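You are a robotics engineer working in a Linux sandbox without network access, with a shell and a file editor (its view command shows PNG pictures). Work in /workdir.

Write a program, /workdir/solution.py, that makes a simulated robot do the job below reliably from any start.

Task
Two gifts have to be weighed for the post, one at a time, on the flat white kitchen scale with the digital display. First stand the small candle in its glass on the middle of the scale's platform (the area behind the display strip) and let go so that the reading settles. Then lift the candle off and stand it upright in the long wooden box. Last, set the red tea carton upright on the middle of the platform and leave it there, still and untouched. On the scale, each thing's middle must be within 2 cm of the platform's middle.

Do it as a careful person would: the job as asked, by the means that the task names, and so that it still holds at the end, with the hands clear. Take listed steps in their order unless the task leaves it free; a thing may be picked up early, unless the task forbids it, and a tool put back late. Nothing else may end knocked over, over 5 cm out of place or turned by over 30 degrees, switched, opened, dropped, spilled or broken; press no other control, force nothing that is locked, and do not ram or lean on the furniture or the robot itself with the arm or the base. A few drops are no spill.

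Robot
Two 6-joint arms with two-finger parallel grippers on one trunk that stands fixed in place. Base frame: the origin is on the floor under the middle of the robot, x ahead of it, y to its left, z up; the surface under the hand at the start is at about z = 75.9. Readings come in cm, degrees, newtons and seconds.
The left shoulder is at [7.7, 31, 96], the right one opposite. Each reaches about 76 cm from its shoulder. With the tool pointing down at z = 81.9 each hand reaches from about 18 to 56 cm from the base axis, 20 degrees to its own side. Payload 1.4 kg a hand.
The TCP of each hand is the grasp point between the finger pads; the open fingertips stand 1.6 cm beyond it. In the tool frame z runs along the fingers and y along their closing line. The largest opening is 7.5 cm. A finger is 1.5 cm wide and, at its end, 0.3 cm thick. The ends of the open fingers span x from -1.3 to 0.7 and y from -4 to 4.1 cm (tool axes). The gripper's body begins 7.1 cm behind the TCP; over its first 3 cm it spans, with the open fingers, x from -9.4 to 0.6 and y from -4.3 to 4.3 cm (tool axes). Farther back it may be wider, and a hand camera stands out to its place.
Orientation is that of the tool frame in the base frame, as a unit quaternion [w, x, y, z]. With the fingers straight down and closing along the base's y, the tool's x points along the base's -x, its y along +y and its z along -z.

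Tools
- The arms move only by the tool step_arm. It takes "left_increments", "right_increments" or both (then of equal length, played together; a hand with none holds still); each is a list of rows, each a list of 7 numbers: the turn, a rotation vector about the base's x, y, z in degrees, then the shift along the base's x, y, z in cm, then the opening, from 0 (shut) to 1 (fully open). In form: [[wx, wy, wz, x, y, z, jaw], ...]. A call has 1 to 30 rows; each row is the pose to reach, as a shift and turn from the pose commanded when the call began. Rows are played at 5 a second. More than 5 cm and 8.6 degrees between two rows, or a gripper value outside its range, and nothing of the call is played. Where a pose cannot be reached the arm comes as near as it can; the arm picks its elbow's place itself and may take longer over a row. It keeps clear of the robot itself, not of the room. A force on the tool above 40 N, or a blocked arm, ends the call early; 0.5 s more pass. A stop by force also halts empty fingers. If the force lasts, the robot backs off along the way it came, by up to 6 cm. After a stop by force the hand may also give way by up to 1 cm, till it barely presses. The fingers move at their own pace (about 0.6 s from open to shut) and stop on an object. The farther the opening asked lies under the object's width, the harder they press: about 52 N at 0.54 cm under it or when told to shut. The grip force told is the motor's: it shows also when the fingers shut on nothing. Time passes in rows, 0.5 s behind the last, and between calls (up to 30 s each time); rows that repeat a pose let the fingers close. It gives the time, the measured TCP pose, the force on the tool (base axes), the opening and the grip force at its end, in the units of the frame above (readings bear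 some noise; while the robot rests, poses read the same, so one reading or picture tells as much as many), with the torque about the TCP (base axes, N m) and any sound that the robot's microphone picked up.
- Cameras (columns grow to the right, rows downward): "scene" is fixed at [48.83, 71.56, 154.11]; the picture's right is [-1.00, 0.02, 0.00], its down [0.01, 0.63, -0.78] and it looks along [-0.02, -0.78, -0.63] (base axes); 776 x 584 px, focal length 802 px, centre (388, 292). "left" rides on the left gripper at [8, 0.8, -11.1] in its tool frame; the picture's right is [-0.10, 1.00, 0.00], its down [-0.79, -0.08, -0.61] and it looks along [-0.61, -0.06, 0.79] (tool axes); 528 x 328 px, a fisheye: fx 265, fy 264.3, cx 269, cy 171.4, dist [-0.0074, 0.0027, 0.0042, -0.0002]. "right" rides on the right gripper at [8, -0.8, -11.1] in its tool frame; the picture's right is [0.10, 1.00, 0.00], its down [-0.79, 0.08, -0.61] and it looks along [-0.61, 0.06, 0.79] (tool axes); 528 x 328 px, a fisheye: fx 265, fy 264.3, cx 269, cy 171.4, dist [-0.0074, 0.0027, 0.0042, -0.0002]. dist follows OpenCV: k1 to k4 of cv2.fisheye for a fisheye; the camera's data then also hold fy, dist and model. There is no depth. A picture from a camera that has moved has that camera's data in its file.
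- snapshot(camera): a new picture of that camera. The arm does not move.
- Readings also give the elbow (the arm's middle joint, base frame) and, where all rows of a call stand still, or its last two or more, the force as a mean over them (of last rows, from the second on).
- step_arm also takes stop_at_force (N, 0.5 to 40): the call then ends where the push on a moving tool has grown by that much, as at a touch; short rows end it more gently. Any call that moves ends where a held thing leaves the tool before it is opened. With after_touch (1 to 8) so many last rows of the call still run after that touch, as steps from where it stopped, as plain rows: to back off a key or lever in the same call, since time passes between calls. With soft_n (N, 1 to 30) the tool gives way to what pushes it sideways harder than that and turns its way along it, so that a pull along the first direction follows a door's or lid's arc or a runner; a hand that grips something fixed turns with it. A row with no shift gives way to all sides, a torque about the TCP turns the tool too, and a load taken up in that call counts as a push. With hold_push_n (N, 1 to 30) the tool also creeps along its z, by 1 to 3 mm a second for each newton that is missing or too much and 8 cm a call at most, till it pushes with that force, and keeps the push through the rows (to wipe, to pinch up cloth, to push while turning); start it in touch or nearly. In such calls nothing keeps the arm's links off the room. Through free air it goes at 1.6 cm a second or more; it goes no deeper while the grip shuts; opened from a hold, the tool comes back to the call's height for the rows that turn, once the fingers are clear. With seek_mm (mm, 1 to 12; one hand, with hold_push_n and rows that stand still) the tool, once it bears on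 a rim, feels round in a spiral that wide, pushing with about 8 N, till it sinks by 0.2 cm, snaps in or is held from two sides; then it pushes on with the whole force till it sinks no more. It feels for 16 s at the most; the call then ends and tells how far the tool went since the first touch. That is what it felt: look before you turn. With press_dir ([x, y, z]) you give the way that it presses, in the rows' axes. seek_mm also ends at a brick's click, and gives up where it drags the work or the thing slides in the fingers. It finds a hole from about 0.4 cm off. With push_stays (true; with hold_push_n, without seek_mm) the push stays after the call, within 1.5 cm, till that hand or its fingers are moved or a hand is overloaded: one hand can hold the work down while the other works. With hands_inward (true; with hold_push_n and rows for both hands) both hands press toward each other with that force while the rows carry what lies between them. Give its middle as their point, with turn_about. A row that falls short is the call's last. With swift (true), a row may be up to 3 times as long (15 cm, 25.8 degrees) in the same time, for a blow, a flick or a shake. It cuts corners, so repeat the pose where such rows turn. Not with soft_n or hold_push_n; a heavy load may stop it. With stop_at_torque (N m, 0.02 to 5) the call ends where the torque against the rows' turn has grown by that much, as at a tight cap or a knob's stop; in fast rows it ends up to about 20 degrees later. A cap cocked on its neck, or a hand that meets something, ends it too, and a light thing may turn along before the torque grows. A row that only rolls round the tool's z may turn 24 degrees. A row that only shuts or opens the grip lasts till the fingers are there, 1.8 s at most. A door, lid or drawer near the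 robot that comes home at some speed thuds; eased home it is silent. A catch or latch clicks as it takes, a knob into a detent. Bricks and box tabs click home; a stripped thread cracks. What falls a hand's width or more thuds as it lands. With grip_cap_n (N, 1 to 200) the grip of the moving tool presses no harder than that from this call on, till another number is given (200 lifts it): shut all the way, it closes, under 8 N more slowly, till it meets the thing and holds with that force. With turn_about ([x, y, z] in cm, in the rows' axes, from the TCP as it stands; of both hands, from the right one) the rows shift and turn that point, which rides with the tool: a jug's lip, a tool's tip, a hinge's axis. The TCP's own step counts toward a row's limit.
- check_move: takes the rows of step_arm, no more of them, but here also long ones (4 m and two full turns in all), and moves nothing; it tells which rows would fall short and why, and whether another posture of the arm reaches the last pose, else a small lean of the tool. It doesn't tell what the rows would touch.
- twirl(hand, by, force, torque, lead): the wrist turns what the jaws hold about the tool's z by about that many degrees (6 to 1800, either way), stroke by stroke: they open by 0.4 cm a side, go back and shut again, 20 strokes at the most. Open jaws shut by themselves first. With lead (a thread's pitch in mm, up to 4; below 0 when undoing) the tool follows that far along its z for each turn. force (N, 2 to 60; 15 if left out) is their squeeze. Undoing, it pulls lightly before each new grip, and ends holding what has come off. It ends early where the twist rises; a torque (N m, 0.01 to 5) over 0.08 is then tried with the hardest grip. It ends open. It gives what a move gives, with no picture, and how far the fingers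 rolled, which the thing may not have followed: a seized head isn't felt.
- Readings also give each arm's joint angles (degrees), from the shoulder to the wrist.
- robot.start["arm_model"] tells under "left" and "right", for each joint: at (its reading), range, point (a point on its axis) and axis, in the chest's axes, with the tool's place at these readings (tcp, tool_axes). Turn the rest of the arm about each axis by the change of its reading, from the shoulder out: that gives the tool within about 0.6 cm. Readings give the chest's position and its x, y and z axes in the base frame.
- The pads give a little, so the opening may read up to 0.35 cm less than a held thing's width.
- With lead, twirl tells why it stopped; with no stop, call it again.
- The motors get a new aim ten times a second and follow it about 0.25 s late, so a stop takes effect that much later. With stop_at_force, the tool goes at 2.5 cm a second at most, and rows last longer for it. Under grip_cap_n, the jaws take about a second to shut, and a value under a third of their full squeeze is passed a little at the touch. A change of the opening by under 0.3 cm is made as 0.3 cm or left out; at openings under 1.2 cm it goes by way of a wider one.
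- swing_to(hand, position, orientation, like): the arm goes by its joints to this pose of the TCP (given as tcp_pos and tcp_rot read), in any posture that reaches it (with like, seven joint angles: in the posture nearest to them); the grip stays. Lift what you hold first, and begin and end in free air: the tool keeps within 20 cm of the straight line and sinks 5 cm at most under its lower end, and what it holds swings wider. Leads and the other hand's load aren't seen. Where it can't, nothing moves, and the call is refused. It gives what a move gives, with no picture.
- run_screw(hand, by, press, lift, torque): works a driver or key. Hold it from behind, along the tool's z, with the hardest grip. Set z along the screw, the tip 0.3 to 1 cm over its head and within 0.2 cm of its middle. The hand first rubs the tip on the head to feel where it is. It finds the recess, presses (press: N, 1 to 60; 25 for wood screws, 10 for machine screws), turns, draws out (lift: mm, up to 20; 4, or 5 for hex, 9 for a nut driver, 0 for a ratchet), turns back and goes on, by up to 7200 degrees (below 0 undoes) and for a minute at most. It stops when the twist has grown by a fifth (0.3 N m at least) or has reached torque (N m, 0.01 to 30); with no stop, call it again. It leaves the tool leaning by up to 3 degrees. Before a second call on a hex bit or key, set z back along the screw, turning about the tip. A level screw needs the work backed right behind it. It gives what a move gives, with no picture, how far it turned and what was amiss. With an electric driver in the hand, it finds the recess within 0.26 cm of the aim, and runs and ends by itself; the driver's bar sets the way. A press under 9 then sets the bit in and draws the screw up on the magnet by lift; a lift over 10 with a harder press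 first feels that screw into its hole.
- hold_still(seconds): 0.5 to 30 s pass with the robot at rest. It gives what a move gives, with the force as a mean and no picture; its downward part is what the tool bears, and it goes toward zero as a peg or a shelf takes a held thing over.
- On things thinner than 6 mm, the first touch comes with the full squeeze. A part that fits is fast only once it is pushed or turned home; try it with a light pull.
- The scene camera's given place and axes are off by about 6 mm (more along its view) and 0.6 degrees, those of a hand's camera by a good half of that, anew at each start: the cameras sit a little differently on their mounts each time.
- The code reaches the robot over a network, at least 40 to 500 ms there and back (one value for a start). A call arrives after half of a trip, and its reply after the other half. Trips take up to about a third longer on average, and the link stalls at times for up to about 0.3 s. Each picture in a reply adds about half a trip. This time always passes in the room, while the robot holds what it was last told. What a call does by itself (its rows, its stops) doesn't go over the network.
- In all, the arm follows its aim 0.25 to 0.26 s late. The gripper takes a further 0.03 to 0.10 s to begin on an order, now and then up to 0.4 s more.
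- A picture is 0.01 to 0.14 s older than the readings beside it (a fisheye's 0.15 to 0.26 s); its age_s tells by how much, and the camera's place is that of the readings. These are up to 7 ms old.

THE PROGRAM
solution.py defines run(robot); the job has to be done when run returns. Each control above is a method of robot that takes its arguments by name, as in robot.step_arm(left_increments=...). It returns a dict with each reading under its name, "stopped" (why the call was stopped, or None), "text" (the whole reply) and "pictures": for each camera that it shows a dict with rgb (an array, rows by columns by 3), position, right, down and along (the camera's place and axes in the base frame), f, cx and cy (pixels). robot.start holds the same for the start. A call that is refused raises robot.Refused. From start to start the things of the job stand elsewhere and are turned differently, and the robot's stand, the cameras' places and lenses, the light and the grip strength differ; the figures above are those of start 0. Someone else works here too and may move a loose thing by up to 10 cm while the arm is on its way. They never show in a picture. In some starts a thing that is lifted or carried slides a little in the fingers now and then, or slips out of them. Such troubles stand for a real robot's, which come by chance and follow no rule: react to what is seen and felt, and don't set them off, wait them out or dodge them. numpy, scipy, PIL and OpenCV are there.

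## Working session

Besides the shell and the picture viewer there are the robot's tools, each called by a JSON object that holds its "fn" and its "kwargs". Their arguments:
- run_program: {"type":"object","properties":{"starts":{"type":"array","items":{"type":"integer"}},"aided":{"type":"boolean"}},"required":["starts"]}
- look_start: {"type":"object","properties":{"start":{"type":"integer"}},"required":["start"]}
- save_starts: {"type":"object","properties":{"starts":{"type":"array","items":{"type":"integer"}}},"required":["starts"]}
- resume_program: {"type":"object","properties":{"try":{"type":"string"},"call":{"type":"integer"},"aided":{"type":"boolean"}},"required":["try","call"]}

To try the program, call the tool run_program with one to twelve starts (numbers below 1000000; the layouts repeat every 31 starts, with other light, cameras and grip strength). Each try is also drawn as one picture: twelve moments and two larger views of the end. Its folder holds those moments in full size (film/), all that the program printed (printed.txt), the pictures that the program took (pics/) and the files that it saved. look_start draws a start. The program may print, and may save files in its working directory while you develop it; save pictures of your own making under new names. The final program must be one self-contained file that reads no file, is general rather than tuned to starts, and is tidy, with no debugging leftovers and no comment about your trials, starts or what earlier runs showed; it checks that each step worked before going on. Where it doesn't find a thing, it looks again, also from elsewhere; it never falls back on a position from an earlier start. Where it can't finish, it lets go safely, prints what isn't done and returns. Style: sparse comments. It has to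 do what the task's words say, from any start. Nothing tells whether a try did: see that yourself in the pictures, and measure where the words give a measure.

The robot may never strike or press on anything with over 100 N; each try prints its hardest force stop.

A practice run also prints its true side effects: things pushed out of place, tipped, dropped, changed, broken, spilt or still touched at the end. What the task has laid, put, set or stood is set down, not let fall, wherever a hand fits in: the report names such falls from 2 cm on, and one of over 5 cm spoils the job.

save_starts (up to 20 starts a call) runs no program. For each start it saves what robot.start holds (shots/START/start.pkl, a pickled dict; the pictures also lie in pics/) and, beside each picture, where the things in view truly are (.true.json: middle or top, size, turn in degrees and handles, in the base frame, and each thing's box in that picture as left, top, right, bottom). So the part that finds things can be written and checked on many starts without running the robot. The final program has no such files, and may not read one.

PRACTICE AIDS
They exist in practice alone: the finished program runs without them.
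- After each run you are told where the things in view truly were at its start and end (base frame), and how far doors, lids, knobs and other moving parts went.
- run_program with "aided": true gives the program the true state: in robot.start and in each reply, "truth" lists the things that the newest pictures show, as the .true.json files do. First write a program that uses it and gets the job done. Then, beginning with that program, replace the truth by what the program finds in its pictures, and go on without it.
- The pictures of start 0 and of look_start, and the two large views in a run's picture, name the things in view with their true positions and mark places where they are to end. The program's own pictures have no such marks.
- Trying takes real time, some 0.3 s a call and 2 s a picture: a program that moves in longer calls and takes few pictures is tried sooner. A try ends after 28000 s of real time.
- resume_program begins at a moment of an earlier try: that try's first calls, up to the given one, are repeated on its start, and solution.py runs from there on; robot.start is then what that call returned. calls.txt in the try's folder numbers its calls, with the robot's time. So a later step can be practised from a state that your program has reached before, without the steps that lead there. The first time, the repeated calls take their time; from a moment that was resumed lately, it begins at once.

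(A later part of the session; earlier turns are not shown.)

```bash
cd /workdir && cat src/e_world.py
```

```text
# ---------------------------------------------------------------- where everything is

SCENE_SPREAD = (0.5, 0.5, 0.5, 0.6, 0.6, 0.6)
MOUNT_SPREAD = (0.35, 0.35, 0.35, 0.35, 0.35, 0.35)
OFFSET_SPREAD = np.array([0.7, 2.2, 2.2, 2.2, 2.2, 2.2])
PLAY_SPREAD = np.array([0.1, 0.15, 0.2, 0.3, 0.3, 0.3])
STANDING_SPREAD = np.array([0.01, 0.01, 4, 0.8, 0.8, 0.03])
NUDGE_SPREAD = np.array([0, 0, 1, 0.2, 0.2, 0])
LEANING_SPREAD = np.array([10, 10, 0, 0, 0, 0.7])
HELD_SPREAD = np.array([1, 5, 1, 0.4, 0.05, 0.4])
SLID_SPREAD = np.array([1, 8, 1, 1.2, 0.05, 1.2])
DRIFT_PER_MISFIT = np.array([0, 0, 10, 0.8, 0.8, 0])
LINK_CORNERS = 4.5 * np.array(list(itertools.product((-1, 1), repeat=3)))
MOVED_AT_MOST = 13
TABLE_AREA = (np.array([55.0, 0.0]), 55)
CHANCE = 0.25
LANDMARKS = ("scale", "box", "carton", "tray")
TABLE_SET = ("lamp", "napkins", "shaker", "second shaker")


def nudged(pose, change):
    return Pose(pose.pos + change[3:], turn(change[:3]) @ pose.rot)


class Belief:
    """Jointly Gaussian errors, six to a name."""

    def __init__(self, names):
        self.slots = {name: np.arange(6 * i, 6 * i + 6) for i, name in enumerate(names)}
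        self.mean = np.zeros(6 * len(names))
        self.cov = np.zeros((len(self.mean),) * 2)

    def loosen(self, name, spread, keep=1.0):
        i = self.slots[name]
        self.mean[i] *= keep
        self.cov[i] *= keep
        self.cov[:, i] *= keep
        self.cov[i, i] += np.square(spread)

    def reset(self, name, spread):
        self.loosen(name, spread, keep=0)

    def twists(self, pose_at, x, names):
        """How a pose turns and how its point at the origin shifts with each error."""
        here = pose_at(x)
        twists = np.zeros((6, len(x)))
        for i in np.concatenate([self.slots[name] for name in names]):
            there = pose_at(x + 1e-3 * (np.arange(len(x)) == i))
            spin = (there.rot @ here.rot.T)[[2, 0, 1], [1, 2, 0]]
            twists[:, i] = 1e3 * np.r_[spin, there.pos - here.pos - np.cross(spin, here.pos)]
        return twists


@dataclass
class Trace:
    """A thing's outline as one picture should show it."""
    name: str
    rows: np.ndarray
    share: float
    twists: np.ndarray


class World:
    """The things' poses and the errors of cameras and joints, all estimated from pictures."""

    def __init__(self, arms):
        self.arms = arms
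        self.things = {}
        self.holder = {}
        self.chairs = []
        self.posture = {side: arm.q for side, arm in arms.items()}
        self.belief = Belief(["scene", *KINDS, *(name + " misfit" for name in (*KINDS, "fingers")),
                              *(side + part for side in arms for part in (" offsets", " play", " mount"))])
        self.forget_calibration()

    def forget_calibration(self):
        self.mount_known = set()
        self.belief.reset("scene", SCENE_SPREAD)
        for side in self.arms:
            self.belief.reset(side + " offsets", OFFSET_SPREAD)
            self.belief.reset(side + " play", PLAY_SPREAD)
            self.belief.reset(side + " mount", MOUNT_SPREAD)

    def error(self, name, x=None):
        return (self.belief.mean if x is None else x)[self.belief.slots[name]]

    def play_kept(self, side, q):
        return np.exp(-length(q - self.posture[side]) / 60)

    def joint_error(self, side, q, x=None):
        return self.error(side + " offsets", x) + self.play_kept(side, q) * self.error(side + " play", x)

    def tool(self, side, q=None, x=None):
        """Where the tool truly is at these joint readings."""
        q = self.arms[side].q if q is None else q
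        return self.arms[side].chain.forward(q + self.joint_error(side, q, x))

    def readings_for(self, side, pose):
        """Joint readings at which the tool truly has this pose; beyond reach, those of the straight arm."""
        chain = self.arms[side].chain
        q = chain.inverse(pose)
        return q - self.joint_error(side, q - self.error(side + " offsets")) if chain.slack(q) > 0.15 else q

    def grip(self, name, x=None):
        """A thing's pose in the frame of what carries it."""
        return nudged(self.things[name], self.error(name, x))

    def pose(self, name, x=None):
        return self.tool(self.holder[name], x=x) @ self.grip(name, x) if name in self.holder else self.grip(name, x)

    def camera(self, view, x=None):
        if view.name == "scene":
            return nudged(view.given, self.error("scene", x))
        return self.tool(view.name, view.q, x) @ nudged(view.mount, self.error(view.name + " mount", x))

    def stand(self, name, pose, spread=STANDING_SPREAD):
        self.holder.pop(name, None)
        self.things[name] = upright(*pose.pos[:2], self.ground(name, pose.pos[:2]), bearing(pose.rot[:, 0]))
        self.belief.reset(name, spread)
        around = self.things[name].place(1.25 * KINDS[name].blocks[0].surface())
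        if name in GIFTS and np.ptp(self.ground(name, around[:, :2])):
            self.belief.loosen(name, LEANING_SPREAD)  # it may stand across an edge

    def attach(self, name, side, spread=HELD_SPREAD):
        self.things[name] = self.tool(side).inverse() @ self.pose(name)
        self.holder[name] = side
        self.belief.reset(name, spread)

    def ground(self, name, xy):
        """Height of what the named thing would stand on there."""
        height = np.full(np.shape(xy)[:-1], TABLE)
        for support, (half_x, half_y), power, top in SUPPORTS:
            if support in self.things and name not in ("tray", "scale", "box"):
                pose = self.pose(support)
                local = np.abs((xy - pose.pos[:2]) @ pose.rot[:2, :2]) / (half_x, half_y)
                height = np.where(np.sum(local ** power, -1) < 1, TABLE + top, height)
        return height

    def tints(self, name, rows, feet):
        """The outline's colour steps for a thing at these places: in the box, wax is lighter than the wood."""
        if name == "candle" and "box" in self.things:
            inside = BOX_HULL.distance(self.pose("box").local(feet)) < 0
            return np.where(inside[..., None, None], LIGHTER, rows[:, 9:])
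        return rows[:, 9:]

    def solids(self, without=()):
        return [(pose, block) for name in self.things if name not in without
                for pose in [self.pose(name)] for block in KINDS[name].blocks]

    # ------------------------------------------------------------ fitting outlines

    def view(self, camera, picture):
        """A fresh picture with the robot masked out."""
        view = View(camera, picture)
        if camera != "scene":
            arm = self.arms[camera]
            view.q, view.opening = arm.q, arm.opening
            view.mount = arm.chain.forward(arm.q).inverse() @ view.given
        view.pose = self.camera(view)
        for side, arm in self.arms.items():
            tool, _, joints = arm.chain.frames(arm.q + self.joint_error(side, arm.q))
            for corners in hand_solids(arm.opening)[:-3 if side == camera else None]:
                view.cover(view.free, tool.place(corners), margin=5)
            if side != camera:
                for a, b in zip(joints, joints[1:5]):
                    view.cover(view.free, np.vstack([a + LINK_CORNERS, b + LINK_CORNERS]))
        return view

    def turn_to(self, view):
        """Let the joints' play change with the way that the arm has come for this picture."""
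        if view.name != "scene":
            keep = self.play_kept(view.name, view.q)
            self.belief.loosen(view.name + " play", PLAY_SPREAD * np.sqrt(1 - keep ** 2), keep)
            self.posture[view.name] = view.q

    def unhidden(self, view, name, points):
        """Which points have a free line of sight to the camera."""
        free = sample(view.free, view.project(points)) > 0
        for pose, block in self.solids(without=[name]):
            if block.high > 2:
                free &= ~block.crossed(pose.local(points), pose.local(view.pose.pos))
        return free

    def outlined(self, view, name, x):
        pose = self.tool(view.name, view.q, x) if name == "fingers" else self.pose(name, x)
        return nudged(pose, self.error(name + " misfit", x))

    def trace(self, view, name, x):
        view = view.posed(self.camera(view, x))
        pose = self.outlined(view, name, x)
        causes = ["scene"] if view.name == "scene" else [view.name + part for part in (" offsets", " play", " mount")]
        twists = -self.belief.twists(lambda y: self.camera(view, y), x, causes)
        carrier = view.name if name == "fingers" else self.holder.get(name)
        causes = [name + " misfit"] + [name] * (name != "fingers")
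        causes += [carrier + " offsets", carrier + " play"] if carrier else []
        twists += self.belief.twists(lambda y: self.outlined(view, name, y), x, causes)
        if name == "fingers":
            return Trace(name, finger_outline(view.opening), 1.0, twists)
        rows = KINDS[name].outline(pose.local(view.pose.pos))
        points = pose.place(rows[:, :3])
        if name == "candle" and "box" in self.things:
            box, beyond = self.pose("box"), points + 40 * unit(points - view.pose.pos)
            rows[BOX_HULL.crossed(box.local(beyond), box.local(view.pose.pos)), 9:] = ANY  # wax against wood
        rows[:, 9:] = self.tints(name, rows, pose.pos)
        shown = self.unhidden(view, name, points)
        return Trace(name, rows[shown], shown.sum() / max(len(rows), 1), twists)

    def projected(self, view, trace, x):
        """Pixels and normals of a trace, and the pixels' slopes against the errors."""
        view = view.posed(self.camera(view, x))
        rows = placed_rows(self.outlined(view, trace.name, x), trace.rows)
        slopes = view.slopes(rows[:, :3])
        slopes = np.concatenate([np.cross(rows[:, None, :3], slopes), slopes], -1) @ trace.twists
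        return (*view.edges(rows), slopes)

    def traces(self, view, names, x):
        return [trace for name in names for trace in [self.trace(view, name, x)] if len(trace.rows) >= 6]

    def rough_fit(self, view, traces):
        """Grid search along the ways in which the outlines are least certain, three at a time."""
        x = self.belief.mean.copy()
        values, vectors = np.linalg.eigh(self.belief.cov)
        root = vectors * np.sqrt(np.maximum(values, 0))
        tint = np.vstack([trace.rows[:, 9:] for trace in traces])
        modes = None
        for first, span in ((0, 2.8), (3, 2.8), (0, 0.7), (6, 2.8)):
            uv, normal, slopes = map(np.concatenate, zip(*(self.projected(view, t, x) for t in traces)))
            if modes is None:
                effects = slopes.reshape(-1, len(x)) @ root
                modes = root @ np.linalg.eigh(effects.T @ effects)[1][:, ::-1]
            ways = modes[:, first:first + 3]
            shifts = slopes @ ways
            reach = span * np.percentile(length(shifts.transpose(0, 2, 1)), 90, axis=0)
            if reach.max() < 4:
                continue
            blur = max(2.0, reach.max() / 14)
            steps = np.array(list(itertools.product(*(np.linspace(-span, span, 2 * n + 1) if n else [0]
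                                                      for n in (reach / blur / 1.6).round().astype(int)))))
            contrast = view.contrast(uv + np.einsum("nij,kj->kni", shifts, steps), normal, tint, blur)
            x += ways @ steps[np.argmax(sureness(contrast).sum(1) - 0.4 * np.sum(steps ** 2, 1))]
        return x

    def fine_fit(self, view, traces, x):
        """Pull the outlines onto the edges nearby; gives the errors and their covariance."""
        mean, cov = self.belief.mean, self.belief.cov
        for reach in (8, 6, 5, 4, 3, 2.5, 2):
            info, pull = np.zeros_like(cov), np.zeros_like(mean)
            for trace in traces:
                uv, normal, slopes = self.projected(view, trace, x)
                slopes = np.einsum("ni,nij->nj", normal, slopes)
                offsets = np.linspace(-reach, reach, 33)
                contrast = view.contrast(uv + offsets[:, None, None] * normal, normal, trace.rows[:, 9:], reach / 4)
                best = np.argmax(sureness(contrast) * np.exp(-0.5 * (offsets[:, None] / reach) ** 2), 0)
                for _ in range(4):
                    near = np.clip(best + np.c_[[-1, 0, 1]], 0, 32)
                    best = np.take_along_axis(near, np.take_along_axis(contrast, near, 0).argmax(0)[None], 0)[0]
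                weight = sureness(contrast[best, np.arange(len(best))]) ** 2 * (np.abs(best - 16) < 16)
                weight /= 1.5 * (1 + (3 * offsets[best] / reach) ** 2)
                info += slopes.T @ (slopes * weight[:, None])
                pull += slopes.T @ (weight * offsets[best])
            after = np.linalg.solve(np.eye(len(x)) + cov @ info, cov)
            x = mean + after @ (pull + info @ (x - mean))
        return x, (after + after.T) / 2

    def match(self, view, trace, x):
        """How well the picture bears out a trace, from 0 to 1."""
        uv, normal, _ = self.projected(view, trace, x)
        nearby = uv + np.linspace(-1.5, 1.5, 5)[:, None, None] * normal
        return float(sureness(view.contrast(nearby, normal, trace.rows[:, 9:], 1.4)).max(0).mean())

    def attempt(self, view, names, rough=True):
        """Fit the named things; gives the errors, their covariance and the things that the picture bears out."""
        self.turn_to(view)
        for name in names:
            self.belief.reset(name + " misfit", np.repeat([4, 1], 3) * KINDS.get(name, FINGERS).misfit)
        while True:
            x, cov = self.belief.mean.copy(), self.belief.cov
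            traces = self.traces(view, names, x)
            if traces and rough:
                x = self.rough_fit(view, traces)
                traces = self.traces(view, names, x)
            if traces:
                x, cov = self.fine_fit(view, traces, x)
            view.matches = {t.name: (self.match(view, t, x), t.share) for t in traces} #DEV
            names = [t.name for t in traces if self.match(view, t, x) >= KINDS.get(t.name, FINGERS).least_fit]
            if len(names) == len(traces):
                view.pose = self.camera(view, x)
                return x, cov, {t.name: t.share for t in traces}

    def fit(self, view, names=None, rough=True):
        """Learn from a picture; gives the share in view of each thing that it bears out."""
        if names is None and view.name not in ("scene", *self.mount_known) and self.fit(view, ["fingers"]):
            self.mount_known.add(view.name)
        self.belief.mean, self.belief.cov, seen = self.attempt(view, names or list(self.things), rough)
        return seen

    # ------------------------------------------------------------ searching

    def scan(self, views, name, spots, yaws, blur_cm, hiding=False):
        """Evidence for upright poses at spots that lie close together: (evidence, x, y, yaw) each."""
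        feet = np.c_[spots, self.ground(name, spots)]
        middle = feet.mean(0)
        scores = []
        for yaw in yaws:
            pose, evidence = upright(*middle, yaw), np.zeros(len(spots))
            for view in views:
                rows = KINDS[name].outline(pose.local(view.pose.pos))
                rows = placed_rows(pose, rows[::1 + len(rows) // 70])
                uv = view.project(rows[:, :3] + (feet - middle)[:, None])
                free = sample(view.free, uv) > 0
                if hiding:
                    free &= self.unhidden(view, name, rows[:, :3])
                blur = blur_cm * view.pixels_per_cm(middle)
                sure = sureness(view.contrast(uv, view.edges(rows)[1], self.tints(name, rows, feet), blur))
                expected = CHANCE * (1 - sample(view.colour("glare"), uv))  # no edge shows in overexposed parts
                evidence += np.sum((sure - expected) * free, 1) / max(len(rows), 1)
            scores.append(np.c_[evidence, spots, np.full(len(spots), yaw)])
        return np.vstack(scores)

    def polish(self, views, name, row, spacing):
        """The best pose near a scan's row."""
        yaws = row[3] + 7 * spacing * np.arange(-2, 3) if KINDS[name].period else [0]
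        finer = self.scan(views, name, row[1:3] + square_grid(3, 1) * spacing, yaws, 0.8 * spacing, hiding=True)
        return finer[np.argmax(finer[:, 0])]

    def neighbours(self, name):
        """The standing things that this one cannot share a place with."""
        return [other for other in self.things if other not in (name, *self.holder) and not may_overlap(name, other)]

    def likely_spots(self, views, name, spots):
        """The spots that are in view, have the thing's colour and are not taken by another thing."""
        kind = KINDS[name]
        marks = np.c_[spots, self.ground(name, spots)] + kind.colour_at
        patch = marks[:, None] + np.vstack([np.eye(3), -np.eye(3)]) * kind.colour_spread
        likely = np.zeros(len(spots), bool)
        for view in views:
            mask = view.colour(kind.colour) if kind.colour else view.free
            likely |= sample(mask, view.project(patch)).mean(1) > 0.3
        for other in self.neighbours(name):
            likely &= keeps_off(other, self.pose(other), name, marks)
        return spots[likely]

    def search(self, views, name, centre, reach):
        """The best pose of a thing within reach of a point, as a scan's row."""
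        kind = KINDS[name]
        step = 1.5 if kind.period else 0.8
        spots = square_grid(reach, step)
        spots = self.likely_spots(views, name, centre + spots[length(spots) <= reach])
        found = [np.zeros(4)]
        if len(spots):
            tiles = np.unique(spots // 12, axis=0, return_inverse=True)[1].ravel()
            yaws = np.arange(0, kind.period or 1, 10)
            scores = np.vstack([self.scan(views, name, spots[tiles == t], yaws, step / 2) for t in np.unique(tiles)])
            while len(scores) and len(found) <= 8:
                best = scores[np.argmax(scores[:, 0])]
                scores = scores[(length(scores[:, 1:3] - best[1:3]) > 2 * step)
                                | (np.abs(wrap(scores[:, 3] - best[3], kind.period or 360)) > 25)]
                pose = upright(*best[1:3], TABLE, best[3])
                if all(keeps_off(name, pose, other, self.pose(other).pos) for other in self.neighbours(name)):
                    found.append(self.polish(views, name, self.polish(views, name, best, 0.4 * step), 0.15 * step))
        self.found = sorted(found, key=lambda row: -row[0]) #DEV
        return max(found, key=lambda row: row[0])

    def find(self, views, name, spread=STANDING_SPREAD):
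        """Search the whole table for a thing; the table set is looked for on its tray."""
        centre, reach = TABLE_AREA
        if name in TABLE_SET and "tray" in self.things:
            centre, reach = self.pose("tray").pos[:2], TRAY_AXES[0]
        evidence, x, y, yaw = self.search(views, name, centre, reach)
        note(f"find {name} in {[v.name for v in views]}", *self.found[:3]) #DEV
        if evidence >= KINDS[name].least_evidence:
            self.stand(name, upright(x, y, 0, yaw), spread)
        return evidence >= KINDS[name].least_evidence

    def find_chairs(self, views):
        """Blocks round the chairs' red backs: round the space that looks red in every picture of it."""
        ticks = np.arange(-54, 55, 1.5)
        spots = TABLE_AREA[0] + np.stack(np.meshgrid(ticks, ticks), -1)
        masks = [cv2.morphologyEx(view.colour("red"), cv2.MORPH_CLOSE, np.ones((15, 15))) for view in views]
        if "carton" in self.things:
            for view, mask in zip(views, masks):
                view.cover(mask, self.pose("carton").place(KINDS["carton"].blocks[0].surface()), margin=8)
        tops = np.zeros(spots.shape[:2])
        for z in TABLE + np.arange(2, 16):
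            points = np.dstack([spots, tops * 0 + z])
            shown = np.array([sample(view.free, view.project(points)) > 0 for view in views])
            red = np.array([sample(mask, view.project(points)) > 0.5 for view, mask in zip(views, masks)])
            tops[np.all(red | ~shown, 0) & (shown.sum(0) >= 3)] = z
        count, labels = cv2.connectedComponents((tops > 0).astype(np.uint8))
        self.chairs = []
        for part in (labels == k for k in range(1, count)):
            middle, size, yaw = cv2.minAreaRect(spots[part].astype(np.float32))
            if max(size) > 12:
                block = Block(*np.divide(size, 2), min(size) / 2, 0, np.percentile(tops[part], 80) + 1)
                self.chairs.append((upright(*middle, 0, yaw), block))

    def survey(self, views):
        """Find everything afresh: large things first, to calibrate the cameras, then all in all pictures."""
        self.things.clear()
        for view in views:
            self.fit(view)
            for name in LANDMARKS:
                if name not in self.things and self.find([view], name, STANDING_SPREAD * (1, 1, 2, 5, 5, 1)):
                    if name not in self.fit(view, [name], rough=False):
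                        del self.things[name]
        for view in views:
            self.attempt(view, list(self.things))
        self.things.clear()
        for name in KINDS:
            self.find(views, name)
        self.forget_calibration()
        for view in views:
            self.fit(view)
        self.find_chairs(views)

    def in_view(self, views, name):
        return max(self.trace(view, name, self.belief.mean).share for view in views) > 0.5

    def follow(self, views, name):
        """Take a new place for a thing if the pictures speak more for it than for the old one."""
        pose = self.pose(name)
        staying = self.polish(views, name, np.r_[0, pose.pos[:2], bearing(pose.rot[:, 0])], 0.15)
        best = self.search(views, name, pose.pos[:2], MOVED_AT_MOST)
        if best[0] > max(staying[0] + 0.08, KINDS[name].least_evidence):
            note(f"MOVED {name}", staying, best) #DEV
            self.stand(name, upright(*best[1:3], 0, best[3]))

    def update(self, views, watched):
        """Follow things that have been moved, then learn from the pictures; gives each one's share in view."""
        for name in self.things:
            self.belief.loosen(name, KINDS[name].misfit * DRIFT_PER_MISFIT)
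        confirmed = {name for view in views for name in self.attempt(view, list(self.things))[2]}
        for name in list(self.things):
            leaning = name in confirmed and self.pose(name).rot[2, 2] < np.cos(np.radians(7))
            doubtful = name in watched and not leaning or name not in confirmed and self.in_view(views, name)
            if doubtful and name not in self.holder:
                self.follow(views, name)
        seen = {}
        for view in views:
            for name, share in self.fit(view).items():
                seen[name] = max(share, seen.get(name, 0))
        return seen
```

```bash
cd /workdir && cat src/b_shapes.py; cat /tmp/c518.py; cat dev/replay.py dev/tail.py
```

```text
# ---------------------------------------------------------------- what the things look like
# An outline has one row per edge point: place, direction, a point on its inner side, and the
# Lab colour direction in which the inner side differs from the outer (zeros: any).

ANY = (0, 0, 0)
WHITER = (1.0, 0, -0.7)
DARKER = (-1.0, 0, 0)
LIGHTER = (1.0, 0, 0)
GREENER = (-0.5, -1.0, 0.7)
REDDER = (0, 1.0, 0)
YELLOWER = (0, 0.2, 1.0)
WAXIER = (0, 0.8, 1.5)
BLUER = (0.2, -0.8, -1.2)


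def edge_rows(points, directions, inside, tint):
    rows = np.empty((len(points), 12))
    rows[:, :3], rows[:, 3:6], rows[:, 6:9], rows[:, 9:] = points, unit(directions), inside, tint
    return rows


def placed_rows(pose, rows):
    return np.c_[pose.place(rows[:, :3]), rows[:, 3:6] @ pose.rot.T, pose.place(rows[:, 6:9]), rows[:, 9:]]


def line(a, b, inside, tint, step=0.8):
    a, b = np.array(a, float), np.array(b, float)
    count = max(2, round(length(b - a) / step))
    return edge_rows(a + np.outer((np.arange(count) + 0.5) / count, b - a), b - a, inside, tint)


def arc(centre, rx, ry, start, end, count, inside, tint):
    a = np.radians(start + (end - start) * (np.arange(count) + 0.5) / count)
    return edge_rows(np.c_[rx * np.cos(a), ry * np.sin(a), 0 * a] + centre,
                     np.c_[-rx * np.sin(a), ry * np.cos(a), 0 * a], inside, tint)


def panel(centre, half_x, half_y, corner, tint, step=0.8):
    parts = []
    for k in range(4):
        rot = about_z(90 * k)
        out, wide = (half_x, half_y) if k % 2 == 0 else (half_y, half_x)
        parts.append(line(centre + rot @ [out, corner - wide, 0], centre + rot @ [out, wide - corner, 0],
                          centre, tint, step))
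        if corner:
            parts.append(arc(centre + rot @ [out - corner, wide - corner, 0], corner, corner,
                             90 * k, 90 * k + 90, 4, centre, tint))
    return np.vstack(parts)


def prism(eye, rings, tint, near_top=ANY, far_top=ANY, foot=(None, None), step=0.8):
    """Edges in view of a stack of rectangles, each (half length, half width, height)."""
    v = np.array([[[x, y, z], [-x, y, z], [-x, -y, z], [x, -y, z]] for x, y, z in rings])
    normals = np.cross(np.roll(v, -1, 1)[:-1] - v[:-1], v[1:] - v[:-1])
    facing = np.sum(normals * (eye - v[:-1]), -1) > 0
    middle = v.mean((0, 1))
    parts = []
    for i in range(4):
        j = (i + 1) % 4
        if facing[0, i]:
            parts.append(line(v[0, i], v[0, j], v[1].mean(0), foot[i % 2] or tint, step))
        if facing[-1, i]:
            parts.append(line(v[-1, i], v[-1, j], (v[-2, i] + v[-2, j]) / 2, near_top, step))
        elif eye[2] > v[-1, 0, 2]:
            parts.append(line(v[-1, i], v[-1, j], middle, far_top, step))
        for k in range(len(v) - 1):
            if facing[k, i] != facing[k, i - 1]:
                parts.append(line(v[k, i], v[k + 1, i], middle, tint, step))
            if k and facing[k, i] != facing[k - 1, i]:
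                parts.append(line(v[k, i], v[k, j], middle, tint, step))
    return np.vstack(parts) if parts else np.empty((0, 12))


def cone(eye, low, high, tint, crease=None, count=10):
    """Silhouette of a round solid between two rings, each (radius, height)."""
    (r0, z0), (r1, z1) = low, high
    radius_at_eye = r0 + (r1 - r0) * (eye[2] - z0) / (z1 - z0)
    half = np.degrees(np.arccos(np.clip(radius_at_eye / (length(eye[:2]) + 1e-6), -0.97, 0.97)))
    near = bearing(eye)
    middle = UP * (z0 + z1) / 2
    parts = [arc(UP * z0, r0, r0, near - half, near + half, count, middle, tint)]
    if eye[2] > z1:
        parts.append(arc(UP * z1, r1, r1, near + half, near + 360 - half, count, middle, tint))
    if eye[2] <= z1 or crease:
        inside, side_tint = (middle, tint) if eye[2] <= z1 else (UP * z1, crease)
        parts.append(arc(UP * z1, r1, r1, near - half, near + half, count, inside, side_tint))
    for angle in (near - half, near + half):
        out = about_z(angle)[:, 0]
        parts.append(line(out * r0 + UP * z0, out * r1 + UP * z1, middle, tint, 5 / count))
    return np.vstack(parts)


SCALE_HEIGHT = 1.8
PLATFORM_MIDDLE = (0, 1.8, SCALE_HEIGHT)
BOX_FLOOR, BOX_HEIGHT, BOX_INSIDE = 0.7, 9.0, (12.3, 6.3)
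TRAY_HEIGHT, TRAY_AXES = 0.8, (21.3, 14.2)
CANDLE_RADIUS, CANDLE_HEIGHT = 3.5, 6.6
CARTON_HEIGHT = 7.8
SCALE_RIM = panel(UP * 1.59, 8.52, 11.06, 2.2, WHITER)
SCALE_DISPLAY = panel(np.array([0, -8.62, SCALE_HEIGHT]), 2.98, 1.15, 0, GREENER, 0.6)
SCALE_BUTTON = arc([5.5, -8.6, 2.0], 0.95, 0.95, 0, 360, 12, [5.5, -8.6, 2.0], DARKER)
SCALE_FACE = np.vstack([SCALE_RIM, SCALE_DISPLAY, SCALE_BUTTON])
TRAY_EDGE = arc(UP * 0.63, 21.3, 14.23, 0, 360, 64, UP * 0.7, BLUER)


def box_outline(eye):
    return prism(eye, [(12.83, 6.86, 0), (12.83, 6.86, 9.03)], YELLOWER, far_top=YELLOWER, step=1.0)


def carton_outline(eye):
    return prism(eye, [(6.8, 3.12, 0), (6.71, 3.04, 4.21), (6.36, 2.53, 7.92)], REDDER, near_top=REDDER,
                 foot=(REDDER, ANY), step=0.6)


def candle_outline(eye):
    """The wax alone, for the glass hardly shows."""
    return cone(eye, (3.05, 0.21), (3.16, 4.12), WAXIER, crease=LIGHTER, count=12)


def shaker_outline(eye):
    """The dark cap alone."""
    return cone(eye, (2, 6.73), (2, 8.32), DARKER, count=8)


def lamp_outline(eye):
    return np.vstack([cone(eye, (3.69, 0.1), (0.6, 3.03), WAXIER),
                      cone(eye, (6.18, 15.15), (4.38, 25.86), WHITER, count=6)])


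def napkins_outline(eye):
    parts = [prism(eye, [(5.71, 1.5, 0.6), (5.71, 1.5, 13.52)], ANY)]
    if abs(eye[1]) > 4:
        y = np.sign(eye[1]) * 2.3
        plate = [(-4.9, y, 0.2), (-3.4, y, 8.6), (-2, y, 10), (2, y, 10), (3.4, y, 8.6), (4.9, y, 0.2)]
        parts += [line(a, b, (0, y, 5), ANY) for a, b in zip(plate, plate[1:])]
    return np.vstack(parts)


def finger_outline(opening):
    """The fingers' silhouette in their own camera, from the pad's far edge over the tip to the back."""
    knots = np.array([(-2.8, -0.06, -1.9), (-0.75, -0.02, 1.2), (0.35, 0.05, 1.56), (0.35, 0.33, 1.56),
                      (0.65, 0.33, 0.1), (0.65, 0.66, -1.65), (0.65, 1.66, -4.0)]) + [0, opening / 2, 0]
    parts = []
    for points in (knots, knots * [1, -1, 1]):
        inside = points[3] - [0, 0, 2.5] + np.sign(points[3, 1]) * np.array([0, 0.1, 0])
        parts += [line(a, b, inside, DARKER, length(b - a) / 6) for a, b in zip(points, points[1:])]
    return np.vstack(parts)


@dataclass(frozen=True)
class Kind:
    outline: object
    blocks: tuple
    period: int = 0
    least_fit: float = 0.35
    least_evidence: float = 0.2
    misfit: float = 0.06
    colour: str = ""
    colour_at: tuple = (0, 0, 0)
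    colour_spread: tuple = (1.5, 1.5, 1.5)


BOX_WALLS = tuple(Block(13, 0.35, 0, 0, BOX_HEIGHT, y=y) for y in (-6.65, 6.65)) + \
    tuple(Block(0.35, 7, 0, 0, BOX_HEIGHT, x=x) for x in (-12.65, 12.65))
BOX_HULL = Block(13, 7, 0, 0, BOX_HEIGHT)
FINGERS = Kind(finger_outline, (), least_fit=0.6, misfit=0.02)
SHAKER = Kind(shaker_outline, (drum(2.4, 0, 8.5),), least_fit=0.4, least_evidence=0.3, misfit=0.15,
              colour="black", colour_at=(0, 0, 7.7), colour_spread=(1, 1, 0.3))
KINDS = {
    "scale": Kind(lambda eye: SCALE_FACE, (Block(8.5, 11, 2, 0, SCALE_HEIGHT),), 360,
                  colour="white", colour_at=(0, 0, SCALE_HEIGHT), colour_spread=(5, 5, 0)),
    "box": Kind(box_outline, BOX_WALLS + (Block(13, 7, 0, 0, BOX_FLOOR),), 180, least_fit=0.4, misfit=0.08,
                colour="wood", colour_at=(0, 0, 5), colour_spread=(4, 4, 3)),
    "carton": Kind(carton_outline, (Block(7, 3.3, 0, 0, CARTON_HEIGHT),), 180, least_fit=0.4, misfit=0.08,
                   colour="red", colour_at=(0, 0, 3), colour_spread=(3, 3, 2)),
    "tray": Kind(lambda eye: TRAY_EDGE, (Block(*TRAY_AXES, 14, 0, TRAY_HEIGHT),), 180, least_evidence=0.12, misfit=0.1),
    "lamp": Kind(lamp_outline, (drum(6, 15, 26), drum(0.6, 0, 16), drum(4, 0, 2.5)), least_fit=0.3, misfit=0.25,
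                 colour="white", colour_at=(0, 0, 21), colour_spread=(3, 3, 3)),
    "shaker": SHAKER,
    "second shaker": SHAKER,
    "napkins": Kind(napkins_outline, (Block(5.9, 1.7, 0.7, 0, 13.9), Block(5, 2.4, 0, 0, 10)), 180, misfit=0.25,
                    colour="white", colour_at=(0, 0, 8), colour_spread=(1, 1, 4)),
    "candle": Kind(candle_outline, (drum(CANDLE_RADIUS, 0, CANDLE_HEIGHT),), least_fit=0.3, least_evidence=0.25,
                   misfit=0.05, colour="wax", colour_at=(0, 0, 2.5)),
}
# What may be stood on: (name, half sizes, squareness of its edge, height).
SUPPORTS = (("tray", TRAY_AXES, 2, TRAY_HEIGHT), ("scale", (8.5, 11), 20, SCALE_HEIGHT),
            ("box", BOX_INSIDE, 20, BOX_FLOOR))


def may_overlap(one, other):
    """Whether one of two things may stand on the other."""
    flat = {one, other} & {"tray", "scale", "box"}
    gifts = {one, other} & {"candle", "carton"}
    return len(flat) == 1 and ("tray" in flat or bool(gifts))


def keeps_off(name, pose, other, places):
    """Whether a thing at this pose leaves room for another at these places."""
    return KINDS[name].blocks[-1].beside(pose.local(places)) > KINDS[other].blocks[-1].least_half() - 1.5


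import sys; sys.argv=['x','034_start518']
exec(open('/workdir/dev/replay.py').read().split("if __name__")[0])
P=G['Planner']; oc=P.carry
def carry(s,name,goal):
    path=oc(s,name,goal)
    if name=='carton':
        here=s.world.tool(s.side); held=here.inverse()@s.world.pose(name); balls=G['load_balls'](name,held)
        sc=s.world.pose('scale')
        for q in path[::2]:
            t=s.world.tool(s.side,q); c=t@held
            print(np.round(c.pos,1),'yaw %.0f'%G['bearing'](c.rot[:,0]),'gap %.1f'%s.clearance([t],balls)[0],'beside scale %.1f'%G['KINDS']['scale'].blocks[0].beside(sc.local(t.place(balls[:,:3]))).min())
        sys.exit()
    return path
P.carry=carry
G['Job'](G['Spy'](Fake())).do()
"""replay.py RUN : runs the try's own solution.py on its logged replies"""
import os; os.environ["OMP_NUM_THREADS"]=os.environ["OPENBLAS_NUM_THREADS"]="1"
import sys,pickle,numpy as np
run=sys.argv[1]; L=pickle.load(open(f'/workdir/runs/{run}/log.pkl','rb')); os.makedirs('/tmp/rp',exist_ok=True); os.chdir('/tmp/rp')
G={}; exec(compile(open(f'/workdir/runs/{run}/solution.py').read(),'sol','exec'),G)
class Fake:
    start=L[0][1]; Refused=KeyError; i=0
    def __getattr__(s,k):
        def call(**kw):
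            Fake.i+=1; assert L[Fake.i][0]==k,(Fake.i,k); return L[Fake.i][1]
        return call
if __name__=='__main__':
    job=G['Job'](G['Spy'](Fake()))
    try: job.do()
    except Exception:
        tb=sys.exc_info()[2]
        while tb.tb_next and tb.tb_frame.f_code.co_name!='rough_fit': tb=tb.tb_next
        v=tb.tb_frame.f_locals; print(Fake.i,sys.exc_info()[1],np.isfinite(v['slopes']).all(),np.isfinite(v['root']).all(),np.abs(v['slopes']).max(),np.abs(v['root']).max())
        pickle.dump(v['slopes'].reshape(-1,len(v['x']))@v['root'],open('/tmp/svd.pkl','wb'))

# ================= development only
import pickle, time, traceback, os
np.set_printoptions(precision=2, suppress=True, linewidth=200)
cv2.setNumThreads(1)
_f = open('dev.txt', 'w'); LOG = []; TRUTH = {}; PICS = [0]; NOW = [0]
NAMES = {'jar candle': 'candle', 'tea box': 'carton', 'peg box': 'box'}
def note(*a): print('[%d t%.0f]' % (len(LOG) - 1, NOW[0]), *a, file=_f, flush=True)
class Spy:
    def __init__(s, robot): s.r = robot; s.start = robot.start; s.Refused = robot.Refused; LOG.append(('start', robot.start))
    def __getattr__(s, k):
        def call(**kw):
            r = getattr(s.r, k)(**kw); r['kw'] = kw; LOG.append((k, r)); NOW[0] = r.get('time_s', NOW[0])
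            if k == 'snapshot':
                for t in r.get('truth', []):
                    if t['name'] in NAMES and 'centre' in t: TRUTH[NAMES[t['name']]] = (np.array(t['centre']), t['yaw'], t['tilt'], len(LOG) - 1)
                    if t['name'] == 'kitchen scale pan': TRUTH['scale'] = (np.array(t['top']) - about_z(t['yaw']) @ [0, 1.8, .9], t['yaw'], 0, len(LOG) - 1)
            for key in r:
                if 'sound' in key or 'heard' in key: note('SOUND', r[key])
            return r
        return call
def report(job, views):
    w = job.world
    for v in views:
        note(' view', PICS[0], v.name, ' '.join(f'{n[:6]}:{m:.2f}/{s:.1f}' for n, (m, s) in v.matches.items()))
        S = 1.5 if v.name != 'scene' else 1; im = cv2.resize(v.rgb[..., ::-1].copy(), None, fx=S, fy=S, interpolation=cv2.INTER_CUBIC)
        for n in w.things:
            p = w.pose(n); rows = KINDS[n].outline(p.local(v.pose.pos)); P = p.place(rows[:, :3])
            for u in (v.project(P[w.unhidden(v, n, P)]) + .5) * S - .5: cv2.circle(im, tuple(np.clip(np.round(u * 8), -999, 99999).astype(int).tolist()), 8, (255, 0, 0), -1, cv2.LINE_AA, 3)
        cv2.imwrite('v%02d.jpg' % PICS[0], im); PICS[0] += 1
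    for n in NEEDED:
        if n in w.things:
            p = w.pose(n); c = p.place([0, 0, {'candle': 3.3, 'carton': 3.9, 'box': 4.5, 'scale': .9}[n]])
            if n in TRUTH and TRUTH[n][3] >= len(LOG) - 3:
                t = TRUTH[n]; note('   ', n, 'true', t[0], 'tilt', t[2], 'err', c - t[0], 'yaw %.1f' % (wrap(bearing(p.rot[:, 0]) - t[1], KINDS[n].period) if KINDS[n].period else 0), w.error(n) if n in w.holder else '')
            elif not TRUTH: note('   ', n, c, 'yaw %.1f' % bearing(p.rot[:, 0]), w.error(n) if n in w.holder else '')
_run = run
def run(robot):
    t = time.process_time()
    try: _run(Spy(robot))
    except Exception: note(traceback.format_exc()); print(traceback.format_exc()[-400:])
    finally: pickle.dump(LOG, open('log.pkl', 'wb')); print('calls', len(LOG), 'cpu %.0f' % (time.process_time() - t))
```

```bash
cd /workdir && grep -n "plan carton" runs/034_start518/dev.txt | head -3; awk '/plan carton/{f=1} f' runs/034_start518/dev.txt | grep -v "routes" | cut -c1-210 | head -120
```

```text
209:[77 t192] plan carton (np.float64(2.7227544501376526), Grasp(side='right', yaw=np.float64(43.9777030137186), pitch=40, hold=(4.8, 0), slope=50))
396:[165 t346] plan carton (np.float64(1.6340714269495327), Grasp(side='right', yaw=np.float64(85.85925580796848), pitch=30, hold=(4.8, 0), slope=40))
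424:[174 t363] plan carton (np.float64(4.467998026600339), Grasp(side='right', yaw=np.float64(90.2211847117052), pitch=40, hold=(4.8, 0), slope=10))
[77 t192] plan carton (np.float64(2.7227544501376526), Grasp(side='right', yaw=np.float64(43.9777030137186), pitch=40, hold=(4.8, 0), slope=50))
[78 t199]   follow right n=16 miss [ 0.03 -0.12 -0.05] [-1.  1. -1.  1. -1. -1.] [ 0.05 -0.38  0.71 -0.61 -0.24 -0.06] 7.5
[80 t199]  view 37 right scale:0.80/0.8 box:0.54/0.1 carton:0.85/0.8 tray:0.54/0.5 lamp:0.73/0.2 shaker:0.70/1.0 second:0.68/0.7 napkin:0.41/0.2
[80 t199]  view 38 scene scale:0.83/0.9 box:0.69/1.0 carton:0.73/1.0 tray:0.76/0.4 lamp:0.46/0.8 shaker:0.84/1.0 second:0.82/0.8 napkin:0.47/1.0 candle:0.74/0.8
[80 t199]     scale [53.48 -8.81 76.9 ] yaw -46.3 
[80 t199]     box [32.48  2.77 80.5 ] yaw 122.5 
[80 t199]     carton [ 66.49 -23.94  79.9 ] yaw 43.4 
[80 t199]     candle [32.29  2.34 80.01] yaw -65.6 
[80 t199] off [ 0.61 -0.03 10.83]
[81 t204]   follow right n=9 miss [-0.19 -0.04 -0.12] [ 1.  1. -1. -1.  1.  1.] [ 0.03  0.03 -0.1  -0.46  0.04  0.31] 7.5
[82 t204]  view 39 right scale:0.80/0.6 carton:0.85/0.9 tray:0.67/0.3 lamp:0.71/0.1 shaker:0.70/1.0 second:0.52/0.6
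[82 t204]     scale [53.49 -8.86 76.9 ] yaw -46.2 
[82 t204]     box [32.48  2.76 80.5 ] yaw 122.5 
[82 t204]     carton [ 66.38 -23.78  79.91] yaw 43.5 
[82 t204]     candle [32.28  2.33 80.01] yaw -65.6 
[82 t204] off [-0.25  0.13  6.02]
[83 t207]   follow right n=6 miss [ 0.02  0.   -0.04] [ 1.  1. -1. -1.  1.  1.] [-0.   -0.15  0.23 -0.12 -0.04 -0.16] 7.5
[84 t207]  view 40 right scale:0.80/0.4 carton:0.84/0.8 tray:0.67/0.3 shaker:0.60/1.0 second:0.71/0.6
[84 t207]     scale [53.52 -8.9  76.9 ] yaw -46.2 
[84 t207]     box [32.48  2.75 80.5 ] yaw 122.5 
[84 t207]     carton [ 66.33 -23.76  79.91] yaw 43.3 
[84 t207]     candle [32.28  2.32 80.01] yaw -65.5 
[84 t207] off [0.01 0.07 2.9 ]
[85 t210]   follow right n=6 miss [0.2  0.02 0.09] [ 1.  1. -1. -1.  1.  1.] [ 0.01 -0.32  0.71 -0.1   0.11  0.19] 7.5
[86 t210]  view 41 right scale:0.72/0.3 carton:0.83/0.7 tray:0.59/0.1
[86 t210]     scale [53.56 -8.93 76.9 ] yaw -46.0 
[86 t210]     box [32.48  2.76 80.5 ] yaw 122.5 
[86 t210]     carton [ 66.24 -23.76  79.92] yaw 43.0 
[86 t210]     candle [32.28  2.32 80.01] yaw -65.5 
[86 t210] off [ 0.19  0.14 -0.13]
[88 t216]   follow right n=5 miss [-0.3  -0.03 -0.81] [-1. -1.  1.  1. -1. -1.] [-0.03 -0.74  0.07 -0.45 -0.17 -0.14] 6.5
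[90 t216]  view 42 right scale:0.77/0.3 carton:0.81/0.6 tray:0.65/0.1 shaker:0.77/0.5
[90 t216]  view 43 scene scale:0.82/0.9 box:0.69/1.0 carton:0.70/0.6 tray:0.75/0.4 lamp:0.47/0.8 shaker:0.84/1.0 second:0.82/0.8 napkin:0.47/1.0 candle:0.73/0.8
[90 t216]     scale [53.54 -8.86 76.9 ] yaw -46.1 
[90 t216]     box [32.44  2.7  80.5 ] yaw 122.6 
[90 t216]     carton [ 65.55 -23.99  81.36] yaw 43.3 [-0.21 -0.21 -0.35 -0.19 -0.02  0.11]
[90 t216]     candle [32.29  2.27 80.01] yaw -65.3 
[92 t228]   follow right n=32 miss [ 1.71 -0.03  3.04] [ 1. -1. -1.  1.  1.  1.] [ 0.27  2.57  1.08  1.64 -1.12  0.84] 6.1
[92 t228] AGAIN the carton does not sit in the fingers
[94 t228]  view 44 right scale:0.71/0.2 box:0.65/0.7 lamp:0.72/0.9 shaker:0.64/1.0 second:0.82/0.5 candle:0.79/0.2
[94 t228]  view 45 scene scale:0.79/0.8 box:0.68/1.0 carton:0.56/0.5 tray:0.76/0.4 lamp:0.46/0.8 shaker:0.84/1.0 second:0.82/0.8 napkin:0.48/1.0 candle:0.74/0.8
[94 t228]     scale [53.38 -8.81 76.91] yaw -46.7 
[94 t228]     box [32.42  2.7  80.49] yaw 122.6 
[94 t228]     carton [56.85 -8.91 88.04] yaw 85.8 [-0.8   0.24 -0.86  0.62 -0.04 -0.84]
[94 t228]     candle [32.26  2.21 80.01] yaw -65.5 
[96 t235] AGAIN the arm is held back
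[98 t235]  view 46 right scale:0.89/0.1 box:0.71/0.7 tray:0.57/0.1 lamp:0.74/0.9 shaker:0.55/1.0 second:0.84/0.5 candle:0.81/0.2
[98 t235]  view 47 scene scale:0.80/0.8 box:0.68/1.0 carton:0.44/0.3 tray:0.76/0.4 lamp:0.46/0.8 shaker:0.84/1.0 second:0.82/0.8 napkin:0.48/1.0 candle:0.75/0.8
[98 t235]     scale [53.33 -8.74 76.91] yaw -46.8 
[98 t235]     box [32.43  2.73 80.49] yaw 122.8 
[98 t235]     carton [57.07 -8.37 87.26] yaw 86.1 [-0.43  1.75 -0.81  0.83  0.08 -0.03]
[98 t235]     candle [32.26  2.2  80.  ] yaw -65.5 
[99 t241]   follow right n=8 miss [ 2.17 -0.03  2.61] [ 1. -1.  1. -1.  1.  1.] [ 0.64  1.4   1.92  2.31 -0.59  0.25] 6.14
[101 t241]  view 48 right scale:0.89/0.1 box:0.68/0.7 tray:0.56/0.1 lamp:0.72/0.9 shaker:0.49/0.7 second:0.75/0.4 candle:0.81/0.2
[101 t241]  view 49 scene scale:0.81/0.8 box:0.68/1.0 tray:0.76/0.4 lamp:0.46/0.8 shaker:0.84/1.0 second:0.82/0.7 napkin:0.48/1.0 candle:0.75/0.8
[101 t241]     scale [53.29 -8.71 76.91] yaw -46.9 
[101 t241]     box [32.4   2.7  80.49] yaw 122.5 
[101 t241]     carton [56.92 -7.68 87.14] yaw 86.3 [-0.46  1.94 -0.84  0.89  0.09 -0.01]
[101 t241]     candle [32.26  2.18 80.  ] yaw -65.5 
[102 t241] SWAY
[105 t246]  view 50 right scale:0.88/0.1 box:0.59/0.7 tray:0.64/0.1 lamp:0.70/0.9 shaker:0.49/0.7 second:0.87/0.3 candle:0.80/0.2
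[105 t246]  view 51 scene scale:0.81/0.8 box:0.68/1.0 carton:0.42/0.3 tray:0.75/0.4 lamp:0.46/0.8 shaker:0.84/1.0 second:0.82/0.8 napkin:0.48/1.0 candle:0.75/0.8
[105 t246]     scale [53.28 -8.68 76.91] yaw -47.0 
[105 t246]     box [32.38  2.69 80.49] yaw 122.6 
[105 t246]     carton [56.43 -7.93 86.91] yaw 87.1 [-0.42  1.26 -0.46  0.54  0.06 -0.23]
[105 t246]     candle [32.26  2.18 80.  ] yaw -65.5 
[105 t246] AGAIN the carton has shifted in the fingers
[106 t246] SWAY
[109 t251]  view 52 right scale:0.89/0.1 box:0.67/0.4 lamp:0.71/0.9 shaker:0.50/0.6 second:0.88/0.3 candle:0.81/0.2
[109 t251]  view 53 scene scale:0.81/0.8 box:0.67/1.0 carton:0.41/0.3 tray:0.75/0.4 lamp:0.46/0.8 shaker:0.84/1.0 second:0.82/0.8 napkin:0.48/1.0 candle:0.75/0.8
[109 t251]     scale [53.27 -8.67 76.92] yaw -47.0 
[109 t251]     box [32.37  2.68 80.49] yaw 122.5 
[109 t251]     carton [56.28 -8.1  86.79] yaw 87.5 [-0.31  1.31 -0.46  0.33  0.03 -0.09]
[109 t251]     candle [32.26  2.17 80.  ] yaw -65.5 
[110 t256]   follow right n=7 miss [1.41 0.01 2.2 ] [ 1. -1.  1. -1.  1.  1.] [ 0.5   1.62  0.81  1.85 -0.03 -0.11] 6.12
[112 t256]  view 54 right scale:0.89/0.0 box:0.64/0.4 lamp:0.69/0.8 shaker:0.55/0.5 second:0.88/0.3 candle:0.81/0.1
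[112 t256]  view 55 scene scale:0.81/0.8 box:0.67/1.0 carton:0.41/0.3 tray:0.73/0.4 lamp:0.46/0.8 shaker:0.84/1.0 second:0.82/0.8 napkin:0.48/1.0 candle:0.75/0.8
[112 t256]     scale [53.26 -8.66 76.92] yaw -47.0 
[112 t256]     box [32.35  2.66 80.49] yaw 122.6 
[112 t256]     carton [56.02 -7.6  86.61] yaw 88.1 [-0.52  1.83 -0.88  0.55  0.07 -0.09]
[112 t256]     candle [32.26  2.18 80.  ] yaw -65.5 
[114 t263] AGAIN the arm is held back
[116 t263]  view 56 right scale:0.89/0.0 box:0.63/0.3 lamp:0.69/0.8 shaker:0.61/0.5 candle:0.81/0.1
[116 t263]  view 57 scene scale:0.81/0.8 box:0.68/1.0 tray:0.75/0.4 lamp:0.46/0.8 shaker:0.84/1.0 second:0.82/0.8 napkin:0.48/1.0 candle:0.75/0.8
[116 t263]     scale [53.26 -8.66 76.92] yaw -46.9 
[116 t263]     box [32.34  2.66 80.49] yaw 122.5 
[116 t263]     carton [55.88 -7.3  86.73] yaw 88.2 [0. 0. 0. 0. 0. 0.]
[116 t263]     candle [32.26  2.18 80.  ] yaw -65.5 
[117 t269]   follow right n=7 miss [1.06 0.57 2.1 ] [ 1. -1.  1. -1.  1.  1.] [0.13 1.48 0.56 2.12 1.07 0.15] 6.1
[119 t269]  view 58 right scale:0.89/0.0 box:0.60/0.3 carton:0.61/0.5 tray:0.69/0.1 lamp:0.67/0.8 shaker:0.57/0.4 candle:0.80/0.1
[119 t269]  view 59 scene scale:0.81/0.7 box:0.68/1.0 tray:0.74/0.4 lamp:0.46/0.8 shaker:0.84/1.0 second:0.82/0.8 napkin:0.48/1.0 candle:0.77/0.8
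[119 t269]     scale [53.26 -8.66 76.92] yaw -46.9 
[119 t269]     box [32.32  2.64 80.49] yaw 122.4 
[119 t269]     carton [56.23 -5.67 84.89] yaw 86.8 [-1.13  9.73  4.02  0.91  0.05  1.61]
[119 t269]     candle [32.25  2.17 80.  ] yaw -65.5 
[120 t274]   follow right n=6 miss [0.91 0.71 2.45] [-1.  1.  1.  1.  1. -1.] [0.2  1.8  0.51 1.87 2.09 0.36] 6.08
[121 t275]   follow right n=1 miss [1.01 0.37 2.31] [-1.  1.  1.  0.  0. -0.] [0.19 1.72 0.82 2.45 2.08 0.38] 6.12
[122 t276]   follow right n=1 miss [0.79 0.38 2.21] [-1.  1.  1.  0.  0. -0.] [-0.03  1.8   0.74  3.3   2.31  0.3 ] 6.11
[123 t277]   follow right n=1 miss [0.75 0.1  2.27] [-1.  1.  1.  0.  0. -0.] [0.17 1.95 0.8  3.44 2.4  0.79] 6.1
[125 t281] AGAIN the arm is held back
[127 t281]  view 60 right scale:0.87/0.1 box:0.42/0.7 tray:0.66/0.1 lamp:0.66/0.7 shaker:0.62/0.4 napkin:0.64/0.3 candle:0.79/0.1
[127 t281]  view 61 scene scale:0.80/0.7 box:0.68/1.0 carton:0.44/0.4 tray:0.75/0.4 lamp:0.46/0.8 shaker:0.84/1.0 second:0.82/0.8 napkin:0.45/1.0 candle:0.77/0.8
[127 t281]     scale [53.26 -8.67 76.92] yaw -46.8 
[127 t281]     box [32.33  2.64 80.49] yaw 122.4 
[127 t281]     carton [55.75 -7.7  86.3 ] yaw 87.0 [-0.   -6.91 -0.03 -0.32 -0.02 -1.69]
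[127 t281]     candle [32.25  2.17 80.  ] yaw -65.6 
[128 t287]   follow right n=5 miss [0.75 0.07 1.54] [ 1. -1.  1. -1.  1.  1.] [ 0.21  1.5  -0.1   1.46  0.02 -0.13] 6.1
[130 t287]  view 62 right box:0.59/0.3 lamp:0.66/0.8 shaker:0.56/0.4 napkin:0.76/0.1
[130 t287]  view 63 scene scale:0.80/0.7 box:0.68/1.0 carton:0.43/0.4 tray:0.75/0.4 lamp:0.46/0.8 shaker:0.84/1.0 second:0.82/0.8 napkin:0.48/1.0 candle:0.76/0.8
[130 t287]     scale [53.26 -8.68 76.92] yaw -46.8 
[130 t287]     box [32.31  2.63 80.48] yaw 122.5 
[130 t287]     carton [55.71 -7.35 86.42] yaw 86.7 [ 0.09 -7.83 -0.05 -0.57 -0.08 -1.76]
[130 t287]     candle [32.25  2.17 80.01] yaw -65.6 
[132 t293] AGAIN the arm is held back
[134 t293]  view 64 right box:0.59/0.4 lamp:0.63/0.7 shaker:0.70/0.4
[134 t293]  view 65 scene scale:0.81/0.7 box:0.68/1.0 carton:0.43/0.4 tray:0.75/0.4 lamp:0.46/0.8 shaker:0.84/1.0 second:0.82/0.8 napkin:0.48/1.0 candle:0.76/0.8
[134 t293]     scale [53.26 -8.68 76.92] yaw -46.7 
[134 t293]     box [32.32  2.64 80.49] yaw 122.4 
[134 t293]     carton [55.8  -7.19 86.48] yaw 86.8 [-0.07  0.58 -0.12 -0.   -0.    0.09]
[134 t293]     candle [32.25  2.17 80.01] yaw -65.6 
```

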